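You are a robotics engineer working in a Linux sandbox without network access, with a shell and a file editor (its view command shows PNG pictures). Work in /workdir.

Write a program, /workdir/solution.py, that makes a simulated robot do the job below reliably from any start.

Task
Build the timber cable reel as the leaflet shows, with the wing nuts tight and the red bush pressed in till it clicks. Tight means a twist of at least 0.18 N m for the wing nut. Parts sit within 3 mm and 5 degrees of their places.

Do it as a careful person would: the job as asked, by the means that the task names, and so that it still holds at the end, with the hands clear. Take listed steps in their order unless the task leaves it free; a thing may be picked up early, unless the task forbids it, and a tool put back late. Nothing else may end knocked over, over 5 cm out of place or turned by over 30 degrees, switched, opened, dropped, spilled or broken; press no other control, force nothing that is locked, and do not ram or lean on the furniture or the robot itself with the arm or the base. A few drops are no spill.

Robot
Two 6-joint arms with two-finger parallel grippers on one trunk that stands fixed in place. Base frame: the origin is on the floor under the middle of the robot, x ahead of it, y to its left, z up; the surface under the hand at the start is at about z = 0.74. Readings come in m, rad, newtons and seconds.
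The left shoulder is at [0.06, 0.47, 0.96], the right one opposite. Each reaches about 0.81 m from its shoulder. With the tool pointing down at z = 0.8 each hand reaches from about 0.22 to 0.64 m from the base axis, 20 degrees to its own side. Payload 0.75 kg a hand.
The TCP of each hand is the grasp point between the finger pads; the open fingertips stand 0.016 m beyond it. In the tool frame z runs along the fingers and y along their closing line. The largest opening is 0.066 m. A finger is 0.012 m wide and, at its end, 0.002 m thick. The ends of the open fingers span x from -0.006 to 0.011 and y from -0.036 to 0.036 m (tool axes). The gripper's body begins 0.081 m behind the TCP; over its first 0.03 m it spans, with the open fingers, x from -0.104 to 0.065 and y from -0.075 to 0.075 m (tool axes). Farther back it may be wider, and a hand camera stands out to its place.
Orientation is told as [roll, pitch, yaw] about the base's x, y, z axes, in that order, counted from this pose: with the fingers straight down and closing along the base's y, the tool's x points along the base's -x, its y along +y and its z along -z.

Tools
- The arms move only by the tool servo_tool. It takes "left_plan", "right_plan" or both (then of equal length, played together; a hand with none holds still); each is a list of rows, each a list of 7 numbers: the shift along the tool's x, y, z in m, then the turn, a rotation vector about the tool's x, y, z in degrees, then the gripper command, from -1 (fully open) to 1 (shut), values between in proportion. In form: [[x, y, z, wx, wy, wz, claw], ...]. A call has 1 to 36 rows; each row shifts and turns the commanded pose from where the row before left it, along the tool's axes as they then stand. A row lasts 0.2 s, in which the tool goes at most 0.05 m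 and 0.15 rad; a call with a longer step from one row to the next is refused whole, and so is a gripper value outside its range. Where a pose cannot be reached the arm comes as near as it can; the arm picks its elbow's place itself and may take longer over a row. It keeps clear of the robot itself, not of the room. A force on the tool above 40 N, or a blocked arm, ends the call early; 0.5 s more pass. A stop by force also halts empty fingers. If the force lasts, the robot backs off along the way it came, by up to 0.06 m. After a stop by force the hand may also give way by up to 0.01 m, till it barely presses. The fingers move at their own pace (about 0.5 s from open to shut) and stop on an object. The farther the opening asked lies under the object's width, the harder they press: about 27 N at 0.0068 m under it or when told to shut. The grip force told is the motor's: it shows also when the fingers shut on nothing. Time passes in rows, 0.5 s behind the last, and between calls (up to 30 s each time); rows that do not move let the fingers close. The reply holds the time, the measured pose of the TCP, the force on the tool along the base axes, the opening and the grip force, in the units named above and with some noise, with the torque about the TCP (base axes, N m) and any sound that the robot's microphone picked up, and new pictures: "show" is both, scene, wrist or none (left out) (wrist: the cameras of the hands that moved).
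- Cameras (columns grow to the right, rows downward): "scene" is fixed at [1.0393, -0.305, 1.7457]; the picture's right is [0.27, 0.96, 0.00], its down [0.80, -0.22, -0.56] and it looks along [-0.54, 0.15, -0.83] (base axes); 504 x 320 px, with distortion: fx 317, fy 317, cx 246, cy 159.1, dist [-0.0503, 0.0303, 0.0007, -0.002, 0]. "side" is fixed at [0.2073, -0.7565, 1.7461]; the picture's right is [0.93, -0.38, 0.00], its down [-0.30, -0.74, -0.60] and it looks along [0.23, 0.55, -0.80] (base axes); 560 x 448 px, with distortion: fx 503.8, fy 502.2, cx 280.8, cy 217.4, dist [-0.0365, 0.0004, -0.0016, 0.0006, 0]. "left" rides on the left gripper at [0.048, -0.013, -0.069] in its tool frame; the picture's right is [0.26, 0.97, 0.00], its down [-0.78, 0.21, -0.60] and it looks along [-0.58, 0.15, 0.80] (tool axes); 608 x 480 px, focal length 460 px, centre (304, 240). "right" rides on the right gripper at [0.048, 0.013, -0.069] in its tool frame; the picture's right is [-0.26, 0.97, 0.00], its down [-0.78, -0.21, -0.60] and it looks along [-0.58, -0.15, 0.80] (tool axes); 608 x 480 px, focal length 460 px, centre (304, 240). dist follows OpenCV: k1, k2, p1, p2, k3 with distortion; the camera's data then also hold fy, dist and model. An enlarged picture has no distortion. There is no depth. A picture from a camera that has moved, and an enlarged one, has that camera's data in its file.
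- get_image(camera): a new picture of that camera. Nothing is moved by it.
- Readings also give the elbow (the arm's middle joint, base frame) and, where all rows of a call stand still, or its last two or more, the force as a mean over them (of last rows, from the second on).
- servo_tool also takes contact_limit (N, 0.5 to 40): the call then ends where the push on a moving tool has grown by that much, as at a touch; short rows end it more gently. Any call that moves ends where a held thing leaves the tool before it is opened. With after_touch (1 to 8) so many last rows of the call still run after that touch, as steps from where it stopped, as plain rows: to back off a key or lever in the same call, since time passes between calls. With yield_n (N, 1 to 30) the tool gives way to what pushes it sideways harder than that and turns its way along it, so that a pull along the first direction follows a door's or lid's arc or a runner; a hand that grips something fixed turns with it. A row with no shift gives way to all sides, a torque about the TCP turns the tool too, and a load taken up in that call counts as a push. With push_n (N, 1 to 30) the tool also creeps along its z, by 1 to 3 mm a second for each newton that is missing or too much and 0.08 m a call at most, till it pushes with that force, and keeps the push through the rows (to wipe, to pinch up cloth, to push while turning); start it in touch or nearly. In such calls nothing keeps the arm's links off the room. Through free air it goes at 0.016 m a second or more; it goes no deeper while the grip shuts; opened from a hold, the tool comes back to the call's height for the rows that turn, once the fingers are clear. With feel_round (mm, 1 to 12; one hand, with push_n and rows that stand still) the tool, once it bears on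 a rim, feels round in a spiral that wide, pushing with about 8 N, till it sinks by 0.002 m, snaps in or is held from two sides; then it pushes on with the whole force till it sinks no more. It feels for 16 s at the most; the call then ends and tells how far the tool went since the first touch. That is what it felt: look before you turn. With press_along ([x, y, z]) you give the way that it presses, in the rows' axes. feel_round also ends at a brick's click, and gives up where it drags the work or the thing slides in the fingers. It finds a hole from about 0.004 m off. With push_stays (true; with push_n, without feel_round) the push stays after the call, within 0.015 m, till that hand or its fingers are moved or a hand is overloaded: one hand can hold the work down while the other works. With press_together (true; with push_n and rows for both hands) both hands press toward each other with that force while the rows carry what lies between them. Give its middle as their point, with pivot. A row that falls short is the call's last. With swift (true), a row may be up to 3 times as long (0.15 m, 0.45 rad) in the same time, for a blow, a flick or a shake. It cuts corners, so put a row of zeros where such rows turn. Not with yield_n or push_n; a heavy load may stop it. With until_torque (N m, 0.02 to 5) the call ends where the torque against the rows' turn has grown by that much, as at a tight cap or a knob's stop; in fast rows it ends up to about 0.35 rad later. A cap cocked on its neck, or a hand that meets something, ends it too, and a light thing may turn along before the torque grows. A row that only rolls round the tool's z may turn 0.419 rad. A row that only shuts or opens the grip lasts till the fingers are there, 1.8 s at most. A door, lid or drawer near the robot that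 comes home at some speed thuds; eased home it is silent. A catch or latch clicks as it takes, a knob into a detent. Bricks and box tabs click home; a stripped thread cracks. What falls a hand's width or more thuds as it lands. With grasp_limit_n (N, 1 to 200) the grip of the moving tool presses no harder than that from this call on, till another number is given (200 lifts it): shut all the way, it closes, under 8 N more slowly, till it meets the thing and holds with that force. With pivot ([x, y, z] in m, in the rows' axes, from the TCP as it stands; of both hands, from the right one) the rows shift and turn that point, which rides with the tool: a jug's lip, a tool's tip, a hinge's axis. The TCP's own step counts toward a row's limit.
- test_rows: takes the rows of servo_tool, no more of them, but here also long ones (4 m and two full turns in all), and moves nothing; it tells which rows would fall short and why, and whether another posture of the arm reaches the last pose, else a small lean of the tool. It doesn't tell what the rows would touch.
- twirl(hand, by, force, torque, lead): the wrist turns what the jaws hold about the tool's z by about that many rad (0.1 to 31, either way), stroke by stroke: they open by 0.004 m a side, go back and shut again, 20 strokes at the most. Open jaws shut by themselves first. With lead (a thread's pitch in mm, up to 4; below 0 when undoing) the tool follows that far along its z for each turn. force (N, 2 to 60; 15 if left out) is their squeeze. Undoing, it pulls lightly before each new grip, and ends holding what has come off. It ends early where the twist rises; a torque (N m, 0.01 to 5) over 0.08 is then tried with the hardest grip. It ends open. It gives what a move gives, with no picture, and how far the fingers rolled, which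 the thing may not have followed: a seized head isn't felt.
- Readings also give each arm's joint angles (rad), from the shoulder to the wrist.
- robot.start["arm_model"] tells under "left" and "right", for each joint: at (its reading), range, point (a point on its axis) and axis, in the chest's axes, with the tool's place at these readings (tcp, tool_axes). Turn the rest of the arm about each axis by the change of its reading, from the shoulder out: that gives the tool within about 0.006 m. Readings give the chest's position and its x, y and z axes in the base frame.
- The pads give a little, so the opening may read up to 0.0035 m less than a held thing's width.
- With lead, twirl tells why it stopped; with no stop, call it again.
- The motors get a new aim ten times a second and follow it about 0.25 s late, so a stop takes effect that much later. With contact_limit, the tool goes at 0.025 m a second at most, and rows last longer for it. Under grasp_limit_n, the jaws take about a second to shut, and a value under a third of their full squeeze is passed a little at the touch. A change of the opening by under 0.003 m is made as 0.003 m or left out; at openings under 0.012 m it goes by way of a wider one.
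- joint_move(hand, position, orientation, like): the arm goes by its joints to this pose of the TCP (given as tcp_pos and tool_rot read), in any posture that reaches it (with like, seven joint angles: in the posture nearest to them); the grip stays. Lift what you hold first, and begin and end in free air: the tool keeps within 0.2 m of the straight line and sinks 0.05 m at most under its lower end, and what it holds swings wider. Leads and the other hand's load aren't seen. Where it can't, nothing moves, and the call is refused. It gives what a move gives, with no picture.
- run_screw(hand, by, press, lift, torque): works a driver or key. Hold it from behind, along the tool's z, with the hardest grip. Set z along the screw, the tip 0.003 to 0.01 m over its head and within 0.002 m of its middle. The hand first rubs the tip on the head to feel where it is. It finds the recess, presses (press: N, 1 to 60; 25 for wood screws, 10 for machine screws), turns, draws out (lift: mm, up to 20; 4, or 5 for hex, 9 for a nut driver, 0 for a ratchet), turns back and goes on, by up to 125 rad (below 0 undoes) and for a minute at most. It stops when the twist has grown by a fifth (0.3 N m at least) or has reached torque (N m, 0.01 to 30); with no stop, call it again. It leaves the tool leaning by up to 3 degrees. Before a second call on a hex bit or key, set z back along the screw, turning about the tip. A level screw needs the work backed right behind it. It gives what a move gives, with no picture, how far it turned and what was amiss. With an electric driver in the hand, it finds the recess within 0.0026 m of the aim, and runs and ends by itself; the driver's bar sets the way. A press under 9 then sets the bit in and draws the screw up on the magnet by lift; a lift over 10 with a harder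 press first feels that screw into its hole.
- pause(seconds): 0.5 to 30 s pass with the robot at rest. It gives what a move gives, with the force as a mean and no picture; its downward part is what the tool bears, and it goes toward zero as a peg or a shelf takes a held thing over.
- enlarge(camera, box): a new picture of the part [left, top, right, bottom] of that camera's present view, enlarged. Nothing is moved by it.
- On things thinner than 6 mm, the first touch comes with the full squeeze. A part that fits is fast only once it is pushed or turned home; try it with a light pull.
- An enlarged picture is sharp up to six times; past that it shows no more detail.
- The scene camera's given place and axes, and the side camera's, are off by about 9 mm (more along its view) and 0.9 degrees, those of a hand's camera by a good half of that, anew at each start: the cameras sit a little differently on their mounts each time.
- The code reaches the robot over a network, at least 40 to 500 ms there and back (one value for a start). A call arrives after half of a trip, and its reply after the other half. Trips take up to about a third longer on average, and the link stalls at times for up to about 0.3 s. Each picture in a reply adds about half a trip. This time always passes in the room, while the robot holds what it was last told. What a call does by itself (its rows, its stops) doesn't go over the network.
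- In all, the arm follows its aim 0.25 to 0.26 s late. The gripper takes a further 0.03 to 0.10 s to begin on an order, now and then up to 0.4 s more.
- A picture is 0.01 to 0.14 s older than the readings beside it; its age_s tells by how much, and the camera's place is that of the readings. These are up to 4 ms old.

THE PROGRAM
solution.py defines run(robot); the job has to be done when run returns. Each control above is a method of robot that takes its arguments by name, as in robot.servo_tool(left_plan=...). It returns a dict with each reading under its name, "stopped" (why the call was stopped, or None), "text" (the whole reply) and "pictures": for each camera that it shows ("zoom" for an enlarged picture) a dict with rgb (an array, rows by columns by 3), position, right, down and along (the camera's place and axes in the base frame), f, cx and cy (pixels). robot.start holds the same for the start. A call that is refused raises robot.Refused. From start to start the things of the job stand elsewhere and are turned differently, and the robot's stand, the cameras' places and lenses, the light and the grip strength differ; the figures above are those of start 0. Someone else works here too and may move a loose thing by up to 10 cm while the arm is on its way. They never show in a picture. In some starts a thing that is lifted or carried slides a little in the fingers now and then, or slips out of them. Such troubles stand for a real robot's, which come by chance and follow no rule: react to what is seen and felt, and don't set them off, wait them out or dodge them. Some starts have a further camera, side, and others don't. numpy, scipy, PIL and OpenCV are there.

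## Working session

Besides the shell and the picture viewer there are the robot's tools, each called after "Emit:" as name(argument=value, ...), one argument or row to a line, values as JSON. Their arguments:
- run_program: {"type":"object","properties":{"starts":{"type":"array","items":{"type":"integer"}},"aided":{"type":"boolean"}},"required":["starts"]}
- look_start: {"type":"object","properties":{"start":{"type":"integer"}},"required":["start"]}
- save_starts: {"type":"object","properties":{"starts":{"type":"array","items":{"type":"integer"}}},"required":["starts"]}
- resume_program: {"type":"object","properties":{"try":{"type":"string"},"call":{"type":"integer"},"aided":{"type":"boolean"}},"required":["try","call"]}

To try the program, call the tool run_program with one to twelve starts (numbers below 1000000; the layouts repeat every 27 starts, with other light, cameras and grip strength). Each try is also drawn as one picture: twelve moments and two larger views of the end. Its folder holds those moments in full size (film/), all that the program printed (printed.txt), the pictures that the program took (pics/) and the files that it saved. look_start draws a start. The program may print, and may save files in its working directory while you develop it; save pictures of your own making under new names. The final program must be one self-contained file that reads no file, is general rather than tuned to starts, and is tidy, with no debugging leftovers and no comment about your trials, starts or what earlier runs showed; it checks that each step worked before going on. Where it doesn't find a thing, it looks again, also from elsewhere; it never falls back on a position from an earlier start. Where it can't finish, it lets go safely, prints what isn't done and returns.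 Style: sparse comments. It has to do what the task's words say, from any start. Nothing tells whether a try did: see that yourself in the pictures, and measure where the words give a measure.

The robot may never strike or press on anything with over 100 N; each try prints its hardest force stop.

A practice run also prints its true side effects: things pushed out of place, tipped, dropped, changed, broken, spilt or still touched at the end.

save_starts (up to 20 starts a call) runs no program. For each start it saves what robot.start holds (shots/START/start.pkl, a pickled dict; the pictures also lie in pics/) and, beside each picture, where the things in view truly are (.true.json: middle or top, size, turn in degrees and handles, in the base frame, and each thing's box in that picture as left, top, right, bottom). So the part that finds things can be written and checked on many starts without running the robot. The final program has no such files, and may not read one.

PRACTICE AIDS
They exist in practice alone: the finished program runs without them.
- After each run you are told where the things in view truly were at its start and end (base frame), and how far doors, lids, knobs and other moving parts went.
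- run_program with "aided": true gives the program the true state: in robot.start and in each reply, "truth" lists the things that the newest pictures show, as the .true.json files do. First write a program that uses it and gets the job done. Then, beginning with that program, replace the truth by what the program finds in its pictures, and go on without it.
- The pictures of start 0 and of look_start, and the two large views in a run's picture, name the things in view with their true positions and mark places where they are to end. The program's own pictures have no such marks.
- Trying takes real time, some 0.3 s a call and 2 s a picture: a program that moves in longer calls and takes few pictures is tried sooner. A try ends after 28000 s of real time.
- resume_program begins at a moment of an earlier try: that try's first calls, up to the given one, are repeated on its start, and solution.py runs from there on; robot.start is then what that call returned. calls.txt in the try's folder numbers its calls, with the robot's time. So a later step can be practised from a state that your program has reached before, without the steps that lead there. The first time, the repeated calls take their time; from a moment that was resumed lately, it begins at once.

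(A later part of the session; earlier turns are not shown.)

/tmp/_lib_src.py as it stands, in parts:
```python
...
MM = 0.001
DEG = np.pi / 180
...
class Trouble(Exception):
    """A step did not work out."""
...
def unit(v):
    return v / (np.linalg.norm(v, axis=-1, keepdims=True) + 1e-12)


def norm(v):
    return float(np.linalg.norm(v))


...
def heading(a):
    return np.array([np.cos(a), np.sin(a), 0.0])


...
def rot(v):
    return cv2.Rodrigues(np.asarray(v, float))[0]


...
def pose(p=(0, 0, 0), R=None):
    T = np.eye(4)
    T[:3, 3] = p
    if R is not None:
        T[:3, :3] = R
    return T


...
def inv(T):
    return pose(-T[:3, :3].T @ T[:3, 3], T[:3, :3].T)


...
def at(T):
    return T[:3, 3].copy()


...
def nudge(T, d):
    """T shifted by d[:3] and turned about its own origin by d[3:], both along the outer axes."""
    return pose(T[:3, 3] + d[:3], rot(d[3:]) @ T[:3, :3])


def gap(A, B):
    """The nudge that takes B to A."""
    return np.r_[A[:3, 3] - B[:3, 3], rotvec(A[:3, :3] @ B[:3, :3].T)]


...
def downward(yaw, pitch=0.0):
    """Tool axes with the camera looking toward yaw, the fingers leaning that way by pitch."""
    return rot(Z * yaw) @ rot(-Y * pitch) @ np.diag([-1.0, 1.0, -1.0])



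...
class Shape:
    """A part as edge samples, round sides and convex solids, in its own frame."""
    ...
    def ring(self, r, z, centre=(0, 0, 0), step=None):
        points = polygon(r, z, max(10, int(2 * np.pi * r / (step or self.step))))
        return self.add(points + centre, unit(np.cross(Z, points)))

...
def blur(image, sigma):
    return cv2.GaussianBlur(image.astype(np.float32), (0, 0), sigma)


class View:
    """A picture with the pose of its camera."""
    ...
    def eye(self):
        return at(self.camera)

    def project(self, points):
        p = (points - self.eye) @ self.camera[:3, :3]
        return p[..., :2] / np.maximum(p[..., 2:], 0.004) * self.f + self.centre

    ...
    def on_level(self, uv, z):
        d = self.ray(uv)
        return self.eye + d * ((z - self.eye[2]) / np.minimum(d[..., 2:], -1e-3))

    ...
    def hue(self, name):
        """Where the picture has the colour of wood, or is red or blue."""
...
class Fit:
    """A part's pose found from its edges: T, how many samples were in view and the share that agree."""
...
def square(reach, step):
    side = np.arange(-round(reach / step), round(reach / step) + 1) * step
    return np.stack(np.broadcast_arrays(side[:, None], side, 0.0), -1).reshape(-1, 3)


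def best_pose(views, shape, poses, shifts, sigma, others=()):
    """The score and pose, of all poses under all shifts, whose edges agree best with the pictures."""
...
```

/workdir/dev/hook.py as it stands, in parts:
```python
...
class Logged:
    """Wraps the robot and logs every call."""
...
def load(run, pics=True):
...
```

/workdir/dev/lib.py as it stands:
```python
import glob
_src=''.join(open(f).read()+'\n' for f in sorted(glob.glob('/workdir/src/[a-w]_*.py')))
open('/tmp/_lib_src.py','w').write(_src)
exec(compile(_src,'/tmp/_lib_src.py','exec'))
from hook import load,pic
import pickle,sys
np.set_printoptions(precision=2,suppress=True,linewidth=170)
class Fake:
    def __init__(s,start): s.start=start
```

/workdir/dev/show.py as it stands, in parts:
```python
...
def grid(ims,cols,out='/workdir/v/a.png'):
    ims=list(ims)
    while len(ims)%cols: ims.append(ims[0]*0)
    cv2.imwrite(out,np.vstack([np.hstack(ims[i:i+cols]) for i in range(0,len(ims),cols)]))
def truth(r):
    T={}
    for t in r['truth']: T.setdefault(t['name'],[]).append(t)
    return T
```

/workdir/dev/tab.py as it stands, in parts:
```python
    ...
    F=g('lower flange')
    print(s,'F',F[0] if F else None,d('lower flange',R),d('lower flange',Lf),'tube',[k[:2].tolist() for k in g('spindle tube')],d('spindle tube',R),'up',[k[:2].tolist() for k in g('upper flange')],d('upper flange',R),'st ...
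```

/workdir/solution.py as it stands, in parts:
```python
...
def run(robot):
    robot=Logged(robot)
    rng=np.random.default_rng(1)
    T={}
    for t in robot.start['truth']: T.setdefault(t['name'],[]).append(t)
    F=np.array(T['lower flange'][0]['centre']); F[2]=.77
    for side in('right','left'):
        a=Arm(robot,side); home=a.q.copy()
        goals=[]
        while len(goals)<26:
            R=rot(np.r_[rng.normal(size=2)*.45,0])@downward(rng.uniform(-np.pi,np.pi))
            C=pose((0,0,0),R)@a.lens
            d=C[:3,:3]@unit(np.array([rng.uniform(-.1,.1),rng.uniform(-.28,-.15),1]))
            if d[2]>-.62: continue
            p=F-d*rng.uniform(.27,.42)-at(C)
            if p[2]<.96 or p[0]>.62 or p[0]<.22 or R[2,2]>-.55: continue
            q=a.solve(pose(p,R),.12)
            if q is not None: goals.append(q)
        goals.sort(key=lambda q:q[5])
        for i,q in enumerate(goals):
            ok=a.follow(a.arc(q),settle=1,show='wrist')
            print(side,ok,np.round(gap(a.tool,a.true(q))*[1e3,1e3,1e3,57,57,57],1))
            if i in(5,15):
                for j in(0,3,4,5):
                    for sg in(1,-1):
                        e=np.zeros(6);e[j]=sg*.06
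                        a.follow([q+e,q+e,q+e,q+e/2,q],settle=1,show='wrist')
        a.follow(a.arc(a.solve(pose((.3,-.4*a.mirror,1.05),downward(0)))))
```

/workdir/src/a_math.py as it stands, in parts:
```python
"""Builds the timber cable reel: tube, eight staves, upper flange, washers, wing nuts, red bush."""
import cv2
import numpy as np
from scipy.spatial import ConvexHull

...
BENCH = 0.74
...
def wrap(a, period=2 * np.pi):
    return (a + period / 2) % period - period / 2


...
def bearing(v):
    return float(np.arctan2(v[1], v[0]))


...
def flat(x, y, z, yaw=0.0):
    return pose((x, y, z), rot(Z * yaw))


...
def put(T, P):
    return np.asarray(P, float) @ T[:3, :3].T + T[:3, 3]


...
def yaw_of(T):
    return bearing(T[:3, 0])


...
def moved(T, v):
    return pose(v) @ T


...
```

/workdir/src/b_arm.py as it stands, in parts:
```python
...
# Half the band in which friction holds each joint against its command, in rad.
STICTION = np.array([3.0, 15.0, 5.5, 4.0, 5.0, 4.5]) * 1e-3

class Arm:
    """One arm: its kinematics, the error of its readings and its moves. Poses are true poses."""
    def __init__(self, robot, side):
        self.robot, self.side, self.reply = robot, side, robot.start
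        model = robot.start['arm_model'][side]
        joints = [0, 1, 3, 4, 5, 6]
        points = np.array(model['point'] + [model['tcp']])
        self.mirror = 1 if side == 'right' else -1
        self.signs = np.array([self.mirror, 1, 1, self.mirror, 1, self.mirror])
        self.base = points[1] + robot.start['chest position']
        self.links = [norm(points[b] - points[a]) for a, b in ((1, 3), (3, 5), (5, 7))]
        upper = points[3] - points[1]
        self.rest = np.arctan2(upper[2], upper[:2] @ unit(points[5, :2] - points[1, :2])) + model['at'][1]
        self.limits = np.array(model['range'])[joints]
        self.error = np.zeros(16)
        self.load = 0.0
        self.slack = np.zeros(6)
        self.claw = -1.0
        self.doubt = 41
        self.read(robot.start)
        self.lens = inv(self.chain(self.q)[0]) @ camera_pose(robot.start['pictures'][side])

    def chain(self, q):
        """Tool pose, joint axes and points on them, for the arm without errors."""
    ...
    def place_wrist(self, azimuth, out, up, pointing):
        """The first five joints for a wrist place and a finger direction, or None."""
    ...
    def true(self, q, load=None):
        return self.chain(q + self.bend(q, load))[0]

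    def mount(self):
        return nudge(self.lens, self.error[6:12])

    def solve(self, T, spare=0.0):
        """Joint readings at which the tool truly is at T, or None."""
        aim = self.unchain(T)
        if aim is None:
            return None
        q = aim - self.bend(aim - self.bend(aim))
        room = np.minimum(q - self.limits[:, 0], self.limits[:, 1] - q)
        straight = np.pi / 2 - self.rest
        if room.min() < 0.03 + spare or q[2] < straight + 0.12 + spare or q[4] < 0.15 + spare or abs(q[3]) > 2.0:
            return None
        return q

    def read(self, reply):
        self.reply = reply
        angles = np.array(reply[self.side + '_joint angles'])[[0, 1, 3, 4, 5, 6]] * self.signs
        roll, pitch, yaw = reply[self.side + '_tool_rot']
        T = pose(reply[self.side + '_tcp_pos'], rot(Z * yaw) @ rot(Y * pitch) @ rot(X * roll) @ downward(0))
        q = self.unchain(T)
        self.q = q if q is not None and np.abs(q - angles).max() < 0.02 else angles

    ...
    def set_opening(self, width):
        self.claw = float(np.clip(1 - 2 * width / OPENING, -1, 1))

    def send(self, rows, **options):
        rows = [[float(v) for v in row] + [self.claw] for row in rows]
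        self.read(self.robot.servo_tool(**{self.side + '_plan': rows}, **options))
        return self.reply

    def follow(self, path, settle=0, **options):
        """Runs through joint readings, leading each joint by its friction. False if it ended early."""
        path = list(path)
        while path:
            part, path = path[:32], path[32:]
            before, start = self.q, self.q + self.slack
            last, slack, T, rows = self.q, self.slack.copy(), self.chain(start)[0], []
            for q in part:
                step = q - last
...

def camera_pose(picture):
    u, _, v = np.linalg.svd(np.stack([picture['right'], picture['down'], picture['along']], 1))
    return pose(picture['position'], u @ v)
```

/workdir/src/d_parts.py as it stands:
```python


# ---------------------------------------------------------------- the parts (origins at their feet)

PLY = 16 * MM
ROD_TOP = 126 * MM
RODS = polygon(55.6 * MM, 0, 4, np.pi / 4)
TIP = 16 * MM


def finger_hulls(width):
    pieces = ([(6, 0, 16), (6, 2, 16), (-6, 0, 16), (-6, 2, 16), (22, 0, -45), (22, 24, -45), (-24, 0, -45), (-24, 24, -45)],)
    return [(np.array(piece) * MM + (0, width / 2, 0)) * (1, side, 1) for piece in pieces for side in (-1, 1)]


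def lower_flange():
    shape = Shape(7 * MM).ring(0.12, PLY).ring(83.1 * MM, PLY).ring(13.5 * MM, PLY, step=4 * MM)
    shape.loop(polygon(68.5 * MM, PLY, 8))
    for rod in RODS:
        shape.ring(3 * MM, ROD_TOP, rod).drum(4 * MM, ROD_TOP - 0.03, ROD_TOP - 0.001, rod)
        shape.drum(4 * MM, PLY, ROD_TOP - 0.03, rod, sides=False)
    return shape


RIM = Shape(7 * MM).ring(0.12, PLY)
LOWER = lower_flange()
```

```bash
cd /workdir; python3 - <<'E'
s=open('src/b_arm.py').read()
a=s.index('    def follow(self'); b=s.index('def camera_pose')
new='''    def follow(self, path, rest=0, show=None, **options):
        """Runs through joint readings, leading each joint by its friction. False if it ended early."""
        path = list(path)
        while path:
            last, slack, rows = self.q, self.slack, []
            T = self.chain(last + slack)[0]
            while path and len(rows) < 30:
                q = path.pop(0)
                slack = np.where(np.abs(q - last) > 4e-4, np.sign(q - last) * STICTION, slack)
                U = self.chain(q + slack)[0]
                d = gap(inv(T) @ U, np.eye(4))
                count = int(max(norm(d[:3]) / 0.049, norm(d[3:]) / 0.148)) + 1
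                rows += [np.r_[rot(-d[3:] * k / count) @ d[:3], d[3:] / DEG] / count for k in range(count)]
                T, last = U, q
            rows += [np.zeros(6)] * (0 if path else rest)
            reply = self.send(rows, **options, **({'show': show} if show and not path else {}))
            if reply['stopped'] or 'out of reach' in reply['text']:
                self.slack = np.zeros(6)
                return False
            self.slack = np.clip(last + slack - self.q, -STICTION, STICTION)
        return True

    def arc(self, start, goal):
        """Joint readings from start to goal, with the wrist going round the shoulder."""
        ends = []
        for q in (start, goal):
            T, _, points = self.chain(q)
            w = points[3] - self.base
            ends.append(np.r_[q[0], w @ heading(q[0]), w[2], rot(-Z * q[0]) @ T[:3, 2], q[5] + q[3] * np.cos(q[4])])
        d = ends[1] - ends[0]
        shift = norm(at(self.chain(goal)[0]) - at(self.chain(start)[0]))
        path = []
        for t in eased(max(shift / 0.038, abs(d[0]) / 0.085, np.hypot(norm(d[3:6]), d[6] - d[0]) / 0.125))[:-1]:
            s = ends[0] + t * d
            q = self.place_wrist(s[0], s[1], s[2], rot(Z * s[0]) @ unit(s[3:6]))
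            q[5] = np.clip(s[6] - q[3] * np.cos(q[4]), -3.1, 3.1)
            path.append(q)
        return path + [goal]

    def line(self, start, goal, step=0.025):
        """Joint readings along the straight way between two poses."""
        d = gap(goal, start)
        path = [self.solve(nudge(start, d * t), -0.06) for t in eased(max(norm(d[:3]) / step, norm(d[3:]) / 0.11))]
        if any(q is None for q in path) or np.abs(np.diff(path + path[-1:], axis=0)).max() > 1.0:
            raise Trouble('the %s hand cannot go straight there' % self.side)
        return path

    def glide(self, goal, step=0.025, **options):
        return self.follow(self.line(self.tool, goal, step), **options)

    def settle(self, goal, within=0.4 * MM, tries=5):
        """Corrects the pose till the tool is there; gives what is left."""
        for attempt in range(tries + 1):
            miss = gap(goal, self.tool)
            if attempt == tries or max(norm(miss[:2]), abs(miss[2]) / 2.5, norm(miss[3:]) * 0.05) < within:
                return miss
            step = self.solve(goal, -0.06) - self.q
            reverses = step * self.slack < 0
            self.follow([self.q + step * (np.abs(step) > np.where(reverses, 0.15 * STICTION, 4e-4))])

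    def look(self):
        return View(self.robot.get_image(camera=self.side)['pictures'][self.side], self)


def eased(rows):
    """Shares of a way that takes that many rows at full pace, with a gentle start and end."""
    n = int(rows + 1.7) if rows > 0.3 else 1
    pace = np.minimum(np.minimum(np.arange(n) + 1, n - np.arange(n) - 0.3) / 2, 1)
    return np.cumsum(pace) / pace.sum()


'''
s=s[:a]+new+s[b:]
s=s.replace('STICTION = np.array([3.0, 15.0, 5.5, 4.0, 5.0, 4.5]) * 1e-3','STICTION = np.array([2.6, 12.0, 4.8, 4.0, 4.5, 4.2]) * 1e-3')
s=s.replace('room.min() < 0.03 + spare or q[2] < straight + 0.12 + spare or q[4] < 0.15 + spare','room.min() < 0.08 + spare or q[2] < straight + 0.2 + spare or q[4] < 0.2 + spare')
open('src/b_arm.py','w').write(s)
E
python3 - <<'E'
import sys; sys.path.insert(0,'/workdir/dev')
from lib import *
st=pickle.load(open('/workdir/shots/0/start.pkl','rb'))
a=Arm(Fake(st),'right'); print(a.limits,a.rest,a.links,a.lens)
for z in(.755,.85,.9,.95,1.0,1.05,1.1):
    print(z,[ (p,[round(r,2) for r in np.arange(.1,.85,.01) if a.solve(pose(a.base*[1,1,0]+[r,0,z],downward(0,p*DEG))) is not None][::-1][:1]) for p in(-45,-30,-15,0,15,30,45,55)], [round(r,2) for r in np.arange(.05,.85,.01) if a.solve(pose(a.base*[1,1,0]+[r,0,z],downward(0))) is not None][:1])
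E
```

```text
[[-3.05  3.05]
 [-1.82  1.22]
 [ 0.03  3.11]
 [-3.05  3.05]
 [-1.83  2.2 ]
 [-3.05  3.05]] 1.374857674534545 [0.30579185731474273, 0.3000789562765107, 0.19972466047035853] [[-0.26 -0.77 -0.58  0.05]
 [ 0.97 -0.21 -0.15  0.01]
 [-0.   -0.6   0.8  -0.07]
 [ 0.    0.    0.    1.  ]]
0.755 [(-45, [np.float64(0.42)]), (-30, [np.float64(0.47)]), (-15, [np.float64(0.53)]), (0, [np.float64(0.58)]), (15, [np.float64(0.63)]), (30, [np.float64(0.67)]), (45, [np.float64(0.7)]), (55, [])] [np.float64(0.16)]
0.85 [(-45, [np.float64(0.43)]), (-30, [np.float64(0.49)]), (-15, [np.float64(0.54)]), (0, [np.float64(0.59)]), (15, [np.float64(0.64)]), (30, [np.float64(0.69)]), (45, [np.float64(0.73)]), (55, [np.float64(0.75)])] [np.float64(0.08)]
0.9 [(-45, [np.float64(0.41)]), (-30, [np.float64(0.48)]), (-15, [np.float64(0.53)]), (0, [np.float64(0.58)]), (15, [np.float64(0.63)]), (30, [np.float64(0.69)]), (45, [np.float64(0.73)]), (55, [np.float64(0.76)])] [np.float64(0.05)]
0.95 [(-45, [np.float64(0.38)]), (-30, [np.float64(0.46)]), (-15, [np.float64(0.52)]), (0, [np.float64(0.57)]), (15, [np.float64(0.62)]), (30, [np.float64(0.68)]), (45, [np.float64(0.72)]), (55, [np.float64(0.75)])] [np.float64(0.05)]
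1.0 [(-45, [np.float64(0.32)]), (-30, [np.float64(0.42)]), (-15, [np.float64(0.5)]), (0, [np.float64(0.55)]), (15, [np.float64(0.6)]), (30, [np.float64(0.66)]), (45, [np.float64(0.71)]), (55, [np.float64(0.74)])] [np.float64(0.05)]
1.05 [(-45, [np.float64(0.19)]), (-30, [np.float64(0.36)]), (-15, [np.float64(0.46)]), (0, [np.float64(0.52)]), (15, [np.float64(0.58)]), (30, [np.float64(0.64)]), (45, [np.float64(0.69)]), (55, [np.float64(0.73)])] [np.float64(0.05)]
1.1 [(-45, []), (-30, [np.float64(0.2)]), (-15, [np.float64(0.41)]), (0, [np.float64(0.49)]), (15, [np.float64(0.55)]), (30, [np.float64(0.61)]), (45, [np.float64(0.67)]), (55, [np.float64(0.71)])] [np.float64(0.05)]
```

```bash
cd /workdir; python3 - <<'E'
s=open('src/b_arm.py').read()
s=s.replace('''            q = self.place_wrist(s[0], s[1], s[2], rot(Z * s[0]) @ unit(s[3:6]))
''','''            pointing = unit(s[3:6])
            up = s[2] + self.links[2] * (s[5] - pointing[2])
            q = self.place_wrist(s[0], min(s[1], np.sqrt(0.603 ** 2 - up ** 2)), up, rot(Z * s[0]) @ pointing)
''')
s=s.replace('''    def settle(self''','''    def raised(self, T, height):
        """T lifted to that height, and drawn in as far as the arm's reach asks."""
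        inward = -heading(bearing(at(T) - self.base))
        for pull in np.arange(0, 0.2, 0.01):
            U = moved(T, Z * max(height - T[2, 3], 0) + inward * pull)
            if self.solve(U, -0.02) is not None:
                return U
        raise Trouble('the %s hand cannot rise there' % self.side)

    def travel(self, goal, height=0.0, **options):
        """Up to that height, across, and down to the goal."""
        start = self.tool
        top, over = (self.raised(T, height) if T[2, 3] < height - 0.004 else T for T in (start, goal))
        path = self.line(start, top, 0.035) if top is not start else []
        across = self.solve(over, -0.06)
        if across is None:
            raise Trouble('the %s hand cannot reach there' % self.side)
        path += self.arc(path[-1] if path else self.q, across)
        return self.follow(path + (self.line(over, goal, 0.03) if over is not goal else []), **options)

    def viewpoint(self, target, R, distance, row=120):
        """The pose with axes R that has the target in that picture row, so far from the camera."""
        return pose(target - R @ put(self.mount(), unit(np.array([0, (row - 240) / 460, 1])) * distance), R)

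    def settle(self''')
s=s.replace('''    def look(self):
        return View(self.robot.get_image(camera=self.side)['pictures'][self.side], self)
''','''    def look(self):
        """A picture taken at rest."""
        if self.side not in self.reply['pictures'] or self.looked is self.reply:
            self.send([np.zeros(6)], show='wrist')
        self.looked = self.reply
        return View(self.reply['pictures'][self.side], self)
''')
s=s.replace("        self.doubt = 41\n","        self.doubt = 61\n        self.looked = None\n")
open('src/b_arm.py','w').write(s)
E
cat > src/e_calib.py <<'E'


# ---------------------------------------------------------------- calibration

ERROR_SPREAD = np.r_[np.full(6, 0.035), np.full(3, 5 * MM), np.full(3, 0.008), 0.002, 0.004, 0.006, 0.006]


def in_wood(view):
    """The view with only the wood showing."""
    plain = copy.copy(view)
    plain.soft, plain.grains = np.repeat(3 * blur(view.hue('wood'), 1.5)[..., None], 3, 2), {}
    return plain


def rough_lower(view, T, reach):
    """The lower flange from a guess within reach, by a camera whose pose is not trusted."""
    loose = [0.05, 0.05, 0.02, 0.06, 0.06, 0.1]
    plain = in_wood(view)
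    T = best_pose([plain], RIM, [T], square(reach, 5 * MM), 5)[1]
    T = Fit([plain], RIM, T, [0.05, 0.05, 0.008, 0.04, 0.04, 0.01], (20, 10)).T
    T = Fit([view], RINGS, T, loose, (6, 4, 3)).T
    turns = [best_pose([view], LOWER, [T @ flat(0, 0, 0, a)], np.zeros((1, 3)), 3) for a in np.arange(-45, 45, 3) * DEG]
    turns.sort(key=lambda turn: -turn[0])
    return max((Fit([view], LOWER, U, loose, (10, 6, 4, 2.5, 2)) for _, U in turns[:3]), key=lambda fit: fit.share)


class Calibration:
    """Works out the errors of both arms' readings from their sightings of the lower flange."""

    def __init__(self, arms):
        self.arms, self.sightings, self.places = arms, [], []
        self.mounts = {arm: (np.zeros(6), np.diag(1 / ERROR_SPREAD[6:12])) for arm in arms}

    def add(self, view, T, has_moved=False):
        if has_moved or not self.places:
            self.places.append(np.r_[T[:2, 3], yaw_of(T)])
        self.sightings.append((view.arm, view.q, view.load, inv(view.camera) @ T, len(self.places) - 1))

    def misses(self):
        out = []
        for arm, q, load, seen, index in self.sightings:
            x, y, yaw = self.places[index]
            d = gap(arm.true(q, load) @ arm.mount() @ seen @ flat(0, 0, PLY), flat(x, y, BENCH + PLY, yaw))
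            d[5] = wrap(d[5], np.pi / 2)
            out.append(d / np.array([0.4 * MM, 0.4 * MM, 0.5 * MM, 0.004, 0.004, 0.005]))
        return np.array(out)

    def solve(self):
        def residuals(p):
            out = []
            for k, arm in enumerate(self.arms):
                arm.error = p[16 * k:16 * k + 16].copy()
                out.append(arm.error / ERROR_SPREAD)
                middle, weigh = self.mounts[arm]
                out[-1][6:12] = weigh @ (arm.error[6:12] - middle)
            self.places = list(p[32:].reshape(-1, 3))
            return np.concatenate(out + [self.misses().ravel()])

        start = np.concatenate([arm.error for arm in self.arms] + self.places)
        scale = np.r_[ERROR_SPREAD, ERROR_SPREAD, np.full(len(start) - 32, 0.01)]
        residuals(least_squares(residuals, start, x_scale=scale, loss='soft_l1', f_scale=2, ftol=1e-3, max_nfev=12).x)

    def flange(self):
        x, y, yaw = self.places[-1]
        return flat(x, y, BENCH, yaw)

    def stations(self, arm, target, count):
        """Poses to see the target from that together tell most about the arm's errors."""
        rng, found = np.random.default_rng(len(self.sightings)), []
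        for _ in range(4000):
            R = rot(np.r_[rng.normal(size=2) * 0.45, 0]) @ downward(rng.uniform(-np.pi, np.pi))
            T = arm.viewpoint(target, R, rng.uniform(0.27, 0.42), 130)
            steep = unit(at(T @ arm.lens) - target)[2] > 0.68 and R[2, 2] < -0.6
            q = arm.solve(T, 0.08) if steep and T[2, 3] > 0.97 and 0.24 < T[0, 3] < 0.56 else None
            if q is not None and len(found) < 70:
                _, axes, points = arm.chain(q)
                found.append((q, np.vstack([np.cross(axes, target - points).T / MM, axes.T / 0.008])))
        known, chosen = np.diag(np.r_[np.full(6, 0.035), 0.03, 0.03, 1e-4, 1e-3, 1e-3, 0.1] ** -2.0), []
        for _ in range(min(count, len(found))):
            gains = [np.c_[J, np.diag([1 / MM] * 3 + [125] * 3)] for _, J in found]
            best = int(np.argmax([np.linalg.slogdet(known + J.T @ J)[1] for J in gains]))
            known += gains[best].T @ gains[best]
            chosen.append(found.pop(best)[0])
        chosen.sort(key=lambda q: q[5], reverse=bool(arm.q[5] > 0))
        return chosen
E
sed -i 's/^import cv2$/import copy\n\nimport cv2/; s/^from scipy.spatial import ConvexHull/from scipy.optimize import least_squares\nfrom scipy.spatial import ConvexHull/' src/a_math.py
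cat >> src/d_parts.py <<'E'
RINGS = Shape(7 * MM).ring(0.12, PLY).ring(83.1 * MM, PLY)
E
cat > src/x_collect.py <<'E'

import sys,pickle; sys.path.insert(0,'/workdir/dev')
from hook import Logged
def run(robot):
    robot=Logged(robot)
    np.set_printoptions(precision=1,suppress=True,linewidth=170)
    log=open('dbg.txt','w'); tags={}
    def P(*a): print(*a,file=log,flush=True)
    def tag(n): tags.setdefault(n,[]).append(robot.n); pickle.dump((tags,[a.error for a in arms]),open('tags.pkl','wb'))
    T={}
    for t in robot.start['truth']: T.setdefault(t['name'],[]).append(t)
    F=flat(*T['lower flange'][0]['centre'][:2],BENCH)
    R,L=arms=[Arm(robot,'right'),Arm(robot,'left')]
    cal=Calibration(arms)
    def park(a): a.travel(pose((.27,-.47*a.mirror,1.05),downward(0)),1.0)
    park(L)
    for a in arms:
        for k,q in enumerate(cal.stations(a,at(F)+Z*.03,8)):
            a.set_opening([.066,.066,.044,.026,.066,.013,.044,.066][k])
            a.follow(a.arc(a.q,q),rest=1,show='wrist'); v=a.look(); tag('cal')
            f=rough_lower(v,F,.05); P(a.side,round(f.share,2),gap(f.T,F)*1e3)
            if f.share>.65: cal.add(v,f.T); cal.solve(); F=cal.flange()
        a.doubt=21
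        P(cal.misses())
        for x,y in((.36,.08),(.58,.08),(.58,.32),(.36,.32),(.36,.56),(.56,.56)):
            tg=np.array([x,-y*a.mirror,BENCH])
            for pitch in(0,.2,.4,.6):
                V=a.viewpoint(tg,downward(bearing(tg-a.base),pitch-.15),.42,150)
                if a.solve(V) is not None: a.travel(V,rest=1,show='wrist'); tag('survey'); break
        park(a)
    def zoom(a,v,p,half):
        u=v.project(np.array(p)); h=np.array([half*608/480,half]); u=np.clip(u,h,[608,480]-h)
        robot.enlarge(camera=a.side,box=[int(b) for b in np.r_[u-h,u+h]])
    def close(a,name,p,dist,half,n=3,zs=(),floor=.9):
        p=np.array(p); done=[]
        for yaw in(0,1.3,-1.3,.7,-.7,2,-2):
            for pitch in((.35,0,.6,-.2) if len(done)%2 else (-.2,0,.35,.6)):
                V=a.viewpoint(p,downward(bearing(p-a.base)+yaw,pitch),dist,130)
                if a.solve(V) is not None and V[2,3]>floor and V[0,3]<p[0]+.03:
                    a.travel(V,.95); e=[gap(V,a.tool)]
                    for _ in range(4): e.append(a.settle(V,tries=1))
                    P(name,' '.join('(%.1f %.1f %.1f|%.0f)'%(*(d[:3]*1e3),norm(d[3:])*1e3) for d in e))
                    v=a.look(); tag(name); done.append(1)
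                    if half: zoom(a,v,p,half); tag(name+'z')
                    for z in zs: zoom(a,v,z,60); tag(name+'z')
                    break
            if len(done)==n: break
    close(R,'flange',put(F,(0,0,PLY)),.26,60,3,[put(F,(-.06,-.04,PLY)),put(F,RODS[2]+Z*.115)],.92)
    close(R,'tube',np.array(T['spindle tube'][0]['centre'])+Z*.02,.22,0,3,floor=.89)
    U=np.array(T['upper flange'][0]['centre'])
    close(R,'upper',U,.26,120,3)
    red=[]
    v=View(robot.start['pictures']['scene']); n,lab,st,cen=cv2.connectedComponentsWithStats(v.hue('red').astype(np.uint8))
    red=[v.on_level(c,.755) for c,s in zip(cen[1:],st[1:]) if 10<s[4]<400]; red=[p for p in red if .25<p[0]<.62 and -.7<p[1]<0]
    if red: close(R,'bush',red[0],.2,0,1,floor=.86)
    if red:
        v=R.look(); m=v.hue('red'); ys,xs=np.nonzero(m)
        if len(xs):
            p=v.on_level([np.median(xs),np.median(ys)],.755)
            for pitch in(.9,.75,.6):
                V=R.viewpoint(p,downward(bearing(p-R.base),pitch),.22,200)
                if R.solve(V) is not None: R.travel(V,.93); v=R.look(); tag('bush'); zoom(R,v,p,70); tag('bushz'); break
    park(R)
    S=np.array([t['centre'] for t in T['stave']]); s0=S[np.argmin(S[:,0]+S[:,1])]
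    close(L,'stave',s0+(0,.052,.04),.2,120,3,floor=.89)
    W=np.array(T['thick washer'][0]['centre'])
    close(L,'washer',W,.2,60,2,floor=.87)
    if 'wing nut' in T: close(L,'nut',T['wing nut'][0]['centre'],.2,60,3,floor=.87)
    park(L)
    # hand sees hand
    H=np.array([.36,-.05,1.0]); L.travel(L.viewpoint(H+Z*.06,downward(bearing(H-L.base),.95),.34,170))
    for yaw in(-1.1,-.3,.5,1.3,2.1):
        R.travel(pose(H,downward(bearing(H-R.base)+yaw))); L.look(); tag('hand')
    park(L)
    # drag
    k=int(np.argmin([norm(put(F,r)-R.base) for r in RODS])); rod=put(F,RODS[k]+Z*.08); b=bearing(rod-R.base)
    G=next(G for G in(pose(rod,downward(b,p)) for p in(0,.2,.4,.6)) if R.solve(moved(G,Z*.08)) is not None)
    R.set_opening(.04); R.travel(moved(G,Z*.08),.97); R.glide(G); P('rod',R.settle(G)*1e3); R.look(); tag('rod')
    R.set_opening(0); R.send([np.zeros(6)]); P(R.reply['text']); R.look(); tag('rod')
    G2=moved(G,-heading(b)*.06); R.glide(G2,.01); P('drag',gap(G2,R.tool)*1e3,R.reply['text']); R.look(); tag('rod')
    R.set_opening(.04); R.send([np.zeros(6)]); R.glide(moved(G2,Z*.09)); R.look(); tag('rod')
    park(R)
E
cat > mk.sh <<'E'
#!/bin/sh
cd /workdir; cat src/[a-w]_*.py "$@" > solution.py; python3 -m py_compile solution.py
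E
chmod +x mk.sh; ./mk.sh src/x_collect.py
```

```text
(no output)
```

Emit:
run_program(
  starts=[0,4,15,22],
  aided=true,
)

```text
start 0: the program ran to its end; ended at 313 s after 169 calls; force stops 0; side effects: none; picture: runs/008_start0/film.png
truly, at the start (base frame, m): lower flange middle [0.445, -0.088, 0.803], turned -9.0 degrees; spindle tube middle [0.594, -0.295, 0.797], turned -57.0 degrees; upper flange middle [0.575, -0.482, 0.756], turned -167.0 degrees; stave middle [0.485, 0.107, 0.796], turned -90.0 degrees; stave middle [0.485, 0.159, 0.796], turned -90.0 degrees; stave middle [0.485, 0.211, 0.796], turned -90.0 degrees; stave middle [0.485, 0.263, 0.796], turned -90.0 degrees; stave middle [0.58, 0.107, 0.796], turned -90.0 degrees; stave middle [0.58, 0.159, 0.796], turned -90.0 degrees; stave middle [0.58, 0.211, 0.796], turned -90.0 degrees; stave middle [0.58, 0.263, 0.796], turned -90.0 degrees; thick washer middle [0.325, 0.095, 0.758], turned -90.0 degrees; thick washer middle [0.325, 0.155, 0.758], turned -90.0 degrees; thick washer middle [0.325, 0.215, 0.758], turned -90.0 degrees; thick washer middle [0.325, 0.275, 0.758], turned -90.0 degrees; wing nut middle [0.301, 0.355, 0.748], turned 60.0 degrees
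truly, at the end (base frame, m): lower flange middle [0.405, -0.134, 0.803], turned -11.0 degrees; spindle tube middle [0.594, -0.295, 0.797], turned -57.0 degrees; upper flange middle [0.575, -0.482, 0.756], turned -167.0 degrees; stave middle [0.485, 0.107, 0.796], turned -90.0 degrees; stave middle [0.485, 0.159, 0.796], turned -90.0 degrees; stave middle [0.485, 0.211, 0.796], turned -90.0 degrees; stave middle [0.485, 0.263, 0.796], turned -90.0 degrees; stave middle [0.58, 0.107, 0.796], turned -90.0 degrees; stave middle [0.58, 0.159, 0.796], turned -90.0 degrees; stave middle [0.58, 0.211, 0.796], turned -90.0 degrees; stave middle [0.58, 0.263, 0.796], turned -90.0 degrees; thick washer middle [0.325, 0.095, 0.758], turned -90.0 degrees; thick washer middle [0.325, 0.155, 0.758], turned -90.0 degrees; thick washer middle [0.325, 0.215, 0.758], turned -90.0 degrees; thick washer middle [0.325, 0.275, 0.758], turned -90.0 degrees; wing nut middle [0.301, 0.355, 0.748], turned 60.0 degrees

start 4: the program ran to its end; ended at 301 s after 160 calls; force stops 0; side effects: none; picture: runs/008_start4/film.png
truly, at the start (base frame, m): lower flange middle [0.455, -0.069, 0.803], turned -92.0 degrees; spindle tube middle [0.524, -0.25, 0.797], turned -87.0 degrees; upper flange middle [0.431, -0.45, 0.756], turned 88.0 degrees; stave middle [0.485, 0.107, 0.796], turned -90.0 degrees; stave middle [0.485, 0.159, 0.796], turned -90.0 degrees; stave middle [0.485, 0.211, 0.796], turned -90.0 degrees; stave middle [0.485, 0.263, 0.796], turned -90.0 degrees; stave middle [0.58, 0.107, 0.796], turned -90.0 degrees; stave middle [0.58, 0.159, 0.796], turned -90.0 degrees; stave middle [0.58, 0.211, 0.796], turned -90.0 degrees; stave middle [0.58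, 0.263, 0.796], turned -90.0 degrees; thick washer middle [0.325, 0.095, 0.758], turned -90.0 degrees; thick washer middle [0.325, 0.155, 0.758], turned -90.0 degrees; thick washer middle [0.325, 0.215, 0.758], turned -90.0 degrees; thick washer middle [0.325, 0.275, 0.758], turned -90.0 degrees; wing nut middle [0.353, -0.279, 0.748], turned -71.0 degrees
truly, at the end (base frame, m): lower flange middle [0.414, -0.11, 0.803], turned -92.0 degrees; spindle tube middle [0.524, -0.25, 0.797], turned -87.0 degrees; upper flange middle [0.431, -0.45, 0.756], turned 88.0 degrees; stave middle [0.485, 0.107, 0.796], turned -90.0 degrees; stave middle [0.485, 0.159, 0.796], turned -90.0 degrees; stave middle [0.485, 0.211, 0.796], turned -90.0 degrees; stave middle [0.485, 0.263, 0.796], turned -90.0 degrees; stave middle [0.58, 0.107, 0.796], turned -90.0 degrees; stave middle [0.58, 0.159, 0.796], turned -90.0 degrees; stave middle [0.58, 0.211, 0.796], turned -90.0 degrees; stave middle [0.58, 0.263, 0.796], turned -90.0 degrees; thick washer middle [0.325, 0.095, 0.758], turned -90.0 degrees; thick washer middle [0.325, 0.155, 0.758], turned -90.0 degrees; thick washer middle [0.325, 0.215, 0.758], turned -90.0 degrees; thick washer middle [0.325, 0.275, 0.758], turned -90.0 degrees; wing nut middle [0.353, -0.279, 0.748], turned -71.0 degrees

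start 15: the program ran to its end; ended at 307 s after 164 calls; force stops 0; side effects: none; picture: runs/008_start15/film.png
truly, at the start (base frame, m): lower flange middle [0.446, -0.106, 0.803], turned -92.0 degrees; spindle tube middle [0.558, -0.263, 0.797], turned -111.0 degrees; upper flange middle [0.414, -0.513, 0.756], turned -106.0 degrees; stave middle [0.435, 0.107, 0.796], turned -90.0 degrees; stave middle [0.435, 0.159, 0.796], turned -90.0 degrees; stave middle [0.435, 0.211, 0.796], turned -90.0 degrees; stave middle [0.435, 0.263, 0.796], turned -90.0 degrees; stave middle [0.53, 0.107, 0.796], turned -90.0 degrees; stave middle [0.53, 0.159, 0.796], turned -90.0 degrees; stave middle [0.53, 0.211, 0.796], turned -90.0 degrees; stave middle [0.53, 0.263, 0.796], turned -90.0 degrees; thick washer middle [0.275, 0.095, 0.758], turned -90.0 degrees; thick washer middle [0.275, 0.155, 0.758], turned -90.0 degrees; thick washer middle [0.275, 0.215, 0.758], turned -90.0 degrees; thick washer middle [0.275, 0.275, 0.758], turned -90.0 degrees; wing nut middle [0.512, 0.062, 0.747], turned 35.0 degrees
truly, at the end (base frame, m): lower flange middle [0.397, -0.144, 0.803], turned -87.0 degrees; spindle tube middle [0.558, -0.263, 0.797], turned -111.0 degrees; upper flange middle [0.414, -0.513, 0.756], turned -106.0 degrees; stave middle [0.435, 0.107, 0.796], turned -90.0 degrees; stave middle [0.435, 0.159, 0.796], turned -90.0 degrees; stave middle [0.435, 0.211, 0.796], turned -90.0 degrees; stave middle [0.435, 0.263, 0.796], turned -90.0 degrees; stave middle [0.53, 0.107, 0.796], turned -90.0 degrees; stave middle [0.53, 0.159, 0.796], turned -90.0 degrees; stave middle [0.53, 0.211, 0.796], turned -90.0 degrees; stave middle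 [0.53, 0.263, 0.796], turned -90.0 degrees; thick washer middle [0.275, 0.095, 0.758], turned -90.0 degrees; thick washer middle [0.275, 0.155, 0.758], turned -90.0 degrees; thick washer middle [0.275, 0.215, 0.758], turned -90.0 degrees; thick washer middle [0.275, 0.275, 0.758], turned -90.0 degrees; wing nut middle [0.512, 0.062, 0.747], turned 35.0 degrees

start 22: the program ran to its end; ended at 316 s after 183 calls; force stops 0; side effects: none; picture: runs/008_start22/film.png
truly, at the start (base frame, m): lower flange middle [0.496, -0.094, 0.803], turned 96.0 degrees; spindle tube middle [0.611, -0.276, 0.797], turned -66.0 degrees; upper flange middle [0.403, -0.486, 0.756], turned 87.0 degrees; stave middle [0.485, 0.107, 0.796], turned -90.0 degrees; stave middle [0.485, 0.159, 0.796], turned -90.0 degrees; stave middle [0.485, 0.211, 0.796], turned -90.0 degrees; stave middle [0.485, 0.263, 0.796], turned -90.0 degrees; stave middle [0.58, 0.107, 0.796], turned -90.0 degrees; stave middle [0.58, 0.159, 0.796], turned -90.0 degrees; stave middle [0.58, 0.211, 0.796], turned -90.0 degrees; stave middle [0.58, 0.263, 0.796], turned -90.0 degrees; thick washer middle [0.325, 0.095, 0.758], turned -90.0 degrees; thick washer middle [0.325, 0.155, 0.758], turned -90.0 degrees; thick washer middle [0.325, 0.215, 0.758], turned -90.0 degrees; thick washer middle [0.325, 0.275, 0.758], turned -90.0 degrees; wing nut middle [0.505, 0.384, 0.748], turned 53.0 degrees
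truly, at the end (base frame, m): lower flange middle [0.455, -0.131, 0.803], turned 92.0 degrees; spindle tube middle [0.611, -0.276, 0.797], turned -66.0 degrees; upper flange middle [0.403, -0.486, 0.756], turned 87.0 degrees; stave middle [0.485, 0.107, 0.796], turned -90.0 degrees; stave middle [0.485, 0.159, 0.796], turned -90.0 degrees; stave middle [0.485, 0.211, 0.796], turned -90.0 degrees; stave middle [0.485, 0.263, 0.796], turned -90.0 degrees; stave middle [0.58, 0.107, 0.796], turned -90.0 degrees; stave middle [0.58, 0.159, 0.796], turned -90.0 degrees; stave middle [0.58, 0.211, 0.796], turned -90.0 degrees; stave middle [0.58, 0.263, 0.796], turned -90.0 degrees; thick washer middle [0.325, 0.095, 0.758], turned -90.0 degrees; thick washer middle [0.325, 0.155, 0.758], turned -90.0 degrees; thick washer middle [0.325, 0.215, 0.758], turned -90.0 degrees; thick washer middle [0.325, 0.275, 0.758], turned -90.0 degrees; wing nut middle [0.505, 0.384, 0.748], turned 53.0 degrees
```

```bash
cd /workdir; cut -c1-170 runs/008_start22/dbg.txt | grep -v "^left_\|chest\|elbow" | head -90; cd dev; cat > t8.py <<'E'
from show import *
class Run:
    def __init__(s,run):
        s.L=load(run); s.R={n:r for n,_,_,r in s.L}; s.K={n:k for n,_,k,_ in s.L}
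        s.tags,err=pickle.load(open(f'/workdir/runs/{run}/tags.pkl','rb')); s.start=s.L[0][3]
        s.arms={k:Arm(Fake(s.start),k) for k in('right','left')}
        for a,e in zip(s.arms.values(),err): a.error=e; a.doubt=11
        s.T=truth(s.start)
    def view(s,n):
        r=s.R[n]; c=next(iter(r['pictures'])); side=s.K[n]['camera'] if c=='zoom' else c
        a=s.arms[side]; m=n
        while side+'_tcp_pos' not in s.R[m]: m-=1
        a.read(s.R[m]); return View(pic(r['pictures'][c]),a)
    def views(s,t): return [s.view(n) for n in s.tags.get(t,[])]
E
python3 - <<'E'
from t8 import *
r=Run('008_start4'); print({k:len(v) for k,v in r.tags.items()}); n=r.tags['flangez'][0]; print(r.R[n]['pictures'],r.K[n])
grid([cv2.resize(v.rgb[...,::-1],(608,480)) for v in r.views('flangez')[:6]+r.views('upperz')[:2]+r.views('bushz')],3)
E
```

```text
right 0.52 [  0.6  12.9   6.5  57.1  17.7 -59.5]
right 0.7 [-4.2 12.8  7.2 76.3 53.4 25.1]
right 0.58 [ 3.   9.8 -1.9 83.1 34.3 20.2]
right 0.44 [-15.  -12.5 -20.4  10.1  18.8 -53.8]
right 0.69 [ 3.4 10.  10.1 46.2 47.5 20.9]
right 0.78 [ -3.5  -5.  -10.2  38.9  -5.   25.2]
right 0.72 [  0.   -0.1   0.5  -0.6   1.  -11.5]
right 0.67 [ 0.7 -0.7  0.1 -0.6 -2.9 -7.7]
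[[-0.1 -0.5  0.3  1.5  0.2  0.5]
 [-0.1  0.2 -0.6  1.4  0.1  0.4]
 [-0.4 -0.  -0.2  0.5  0.1  0.8]
 [ 0.3  0.5  0.6  0.   0.1 -0.9]
 [ 0.3 -0.1 -0.2 -0.1 -0.5 -0.9]]
left 0.87 [-28.7  -0.3  10.5 -37.9  66.7  34.3]
left 0.68 [ -5.1   4.   -5.2   4.9 -14.8 -39.7]
left 0.72 [  6.6   9.5   4.6 -14.7 -19.1 -57.8]
left 0.47 [  0.    2.4  -2.9 -61.1  -9.1  37.9]
left 0.82 [ -2.9  -3.1   3.7 -40.5  10.7  -2.9]
left 0.74 [  0.2  -0.8   1.5 -18.8  -0.7   4.6]
left 0.78 [-0.4  0.2 -0.5 -6.4  8.4  3.2]
left 0.81 [ 0.1  1.1  0.8 -8.   3.5  0.2]
[[ -0.1  -0.6   0.3   1.    0.3   1.1]
 [ -0.1   0.1  -0.4   2.8   1.3   1.6]
 [ -0.   -0.2  -0.2   1.4   0.4   1.4]
 [  0.1   0.1   0.4   0.6   0.   -0.5]
 [  0.1   0.1  -0.3   0.7  -1.2  -0.3]
 [ -0.4   0.3   0.4  -0.4   2.1   0.2]
 [  0.9  -1.4  -4.8   0.4  -1.6  -7.3]
 [ -0.1   0.5  -0.8  -3.8  -1.3 -11.1]
 [ -0.1   0.9  -0.2  -1.1  -0.4   0.4]
 [ -0.4  -1.    1.5  -1.7  -0.3   0.5]
 [  0.1  -0.4  -0.3  -1.3   1.    0.2]
 [  0.    1.8   0.8  -1.6   0.6   0. ]]
flange (3.8 0.8 6.0|14) (3.1 0.2 4.9|14) (-0.1 -0.5 1.0|3) (-1.4 -0.5 0.9|3) (-0.7 -0.2 1.5|8)
flange (0.5 -1.6 -3.7|11) (0.1 0.1 1.6|5) (-0.6 -0.2 2.1|1) (1.8 1.1 2.5|10) (2.1 -0.5 1.3|6)
flange (-1.5 -0.5 -4.3|10) (0.7 -0.1 0.7|4) (0.1 0.9 1.3|5) (0.0 1.0 1.5|7) (1.7 0.3 0.8|12)
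tube (0.7 0.3 1.1|10) (-0.2 1.0 -0.2|5) (-0.6 1.0 -0.3|5) (-0.4 -0.1 0.1|3) (1.9 -0.9 4.0|11)
tube (-1.0 -1.7 -1.7|11) (0.3 -1.3 1.4|7) (0.8 0.7 -0.9|9) (-1.1 -0.6 -0.8|6) (2.5 -0.6 2.2|13)
tube (0.2 0.2 7.1|12) (0.8 0.3 2.1|4) (0.6 0.1 -3.0|4) (-0.7 -0.7 -2.9|8) (0.9 0.3 0.6|9)
upper (-0.2 -1.2 -2.6|12) (-0.3 -1.2 0.0|8) (1.7 -0.1 2.1|13) (0.2 0.4 1.5|7) (-0.4 -0.2 -0.7|8)
upper (-0.7 1.3 -1.3|5) (-0.4 0.3 0.9|5) (1.5 0.3 1.4|8) (0.7 0.5 0.2|1) (-0.9 -0.5 -1.5|12)
upper (-1.1 -1.2 -0.9|6) (1.1 -1.7 1.9|8) (0.9 -0.3 1.0|8) (-1.1 1.0 -0.4|8) (-0.3 -0.2 -0.4|4)
bush (-0.4 0.7 2.4|21) (1.7 0.2 3.5|12) (-0.8 -0.4 1.2|4) (-1.2 -0.2 1.1|5) (0.4 1.9 0.3|14)
stave (4.1 0.8 6.8|16) (0.4 1.5 -0.1|5) (-0.8 1.2 1.1|2) (-0.3 -0.4 4.9|9) (0.0 0.2 0.3|2)
stave (-1.1 -0.9 -2.8|11) (0.2 -0.1 -0.7|5) (0.2 -0.1 -0.7|5) (0.2 -0.1 -0.7|5) (0.2 -0.1 -0.7|5)
stave (0.1 -0.3 0.9|7) (0.1 -0.3 0.9|7) (0.1 -0.3 0.9|7) (0.1 -0.3 0.9|7) (0.1 -0.3 0.9|7)
washer (0.6 -0.5 -1.0|7) (1.1 -1.3 3.5|10) (0.4 -1.6 3.1|10) (-1.8 -1.1 1.4|6) (-0.7 -0.3 0.2|3)
washer (0.3 2.6 -5.0|17) (0.7 1.2 -0.0|6) (1.0 -1.6 2.1|11) (-0.5 -0.5 1.9|5) (0.4 0.5 1.7|4)
nut (-1.9 4.0 2.0|24) (0.9 0.7 5.8|12) (1.3 -1.5 2.1|11) (0.4 -0.6 -0.0|3) (0.2 -0.5 -0.3|3)
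nut (-2.1 2.2 -5.0|15) (1.0 0.1 0.4|5) (1.3 0.0 1.3|9) (-0.5 -0.6 1.2|5) (-0.6 -0.5 1.0|4)
nut (-0.6 1.2 -1.2|12) (0.5 -0.5 2.1|4) (0.6 -0.0 1.5|11) (0.1 1.0 1.5|6) (-0.6 -0.4 -0.6|9)
rod [-0.   0.8 -1.3  4.   1.7 -5.4]
clock: 305.2
right_tcp_pos: [0.4588, -0.1387, 0.822]
right_tool_rot: [0.051, 0.014, 0.599]
right_contact_force: [-10.1, -7.1, -0.3]
right_mean force: [-7.45, -6.03, 0.07]
right_wrist_torque: [0.19, -0.25, 0.0]
right_width: 0.0071
right_grasp_force: 32.9
right_joint angles: [0.674, 0.738, 0.0, 1.246, 0.056, 1.169, 0.052]
right joints allow a turn about the tool's z of: [2.967, -2.967]
drag [-2.2 -1.7  1.  -5.7  0.6  8.1] clock: 308.2
right_tcp_pos: [0.415, -0.1741, 0.8199]
right_tool_rot: [0.053, 0.007, 0.578]
right_contact_force: [10.2, 7.8, -4.3]
right_wrist_torque: [-0.11, 0.11, 0.03]
right_width: 0.0071
right_grasp_force: 33.2
right_joint angles: [0.672, 0.562, 0.0, 1.581, 0.063, 1.002, 0.061]
right joints allow a turn about the tool's z of: [2.967, -3.142]
{'cal': 16, 'survey': 12, 'flange': 3, 'flangez': 9, 'tube': 3, 'upper': 3, 'upperz': 3, 'stave': 3, 'stavez': 3, 'washer': 2, 'washerz': 2, 'hand': 5, 'rod': 4}
{'zoom': {'position': array([ 0.46, -0.13,  1.  ]), 'right': array([-0.95, -0.29, -0.04]), 'down': array([-0.28,  0.85,  0.45]), 'along': array([-0.09,  0.44, -0.89]), 'f': 1841.8, 'cx': 308.0, 'cy': 688.0, 'age_s': 0.044, 'sum': 2397884, 'file': '/workdir/runs/008_start4/pics/054_zoom.png'}} {'camera': 'right', 'box': [227, 68, 379, 188]}
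```

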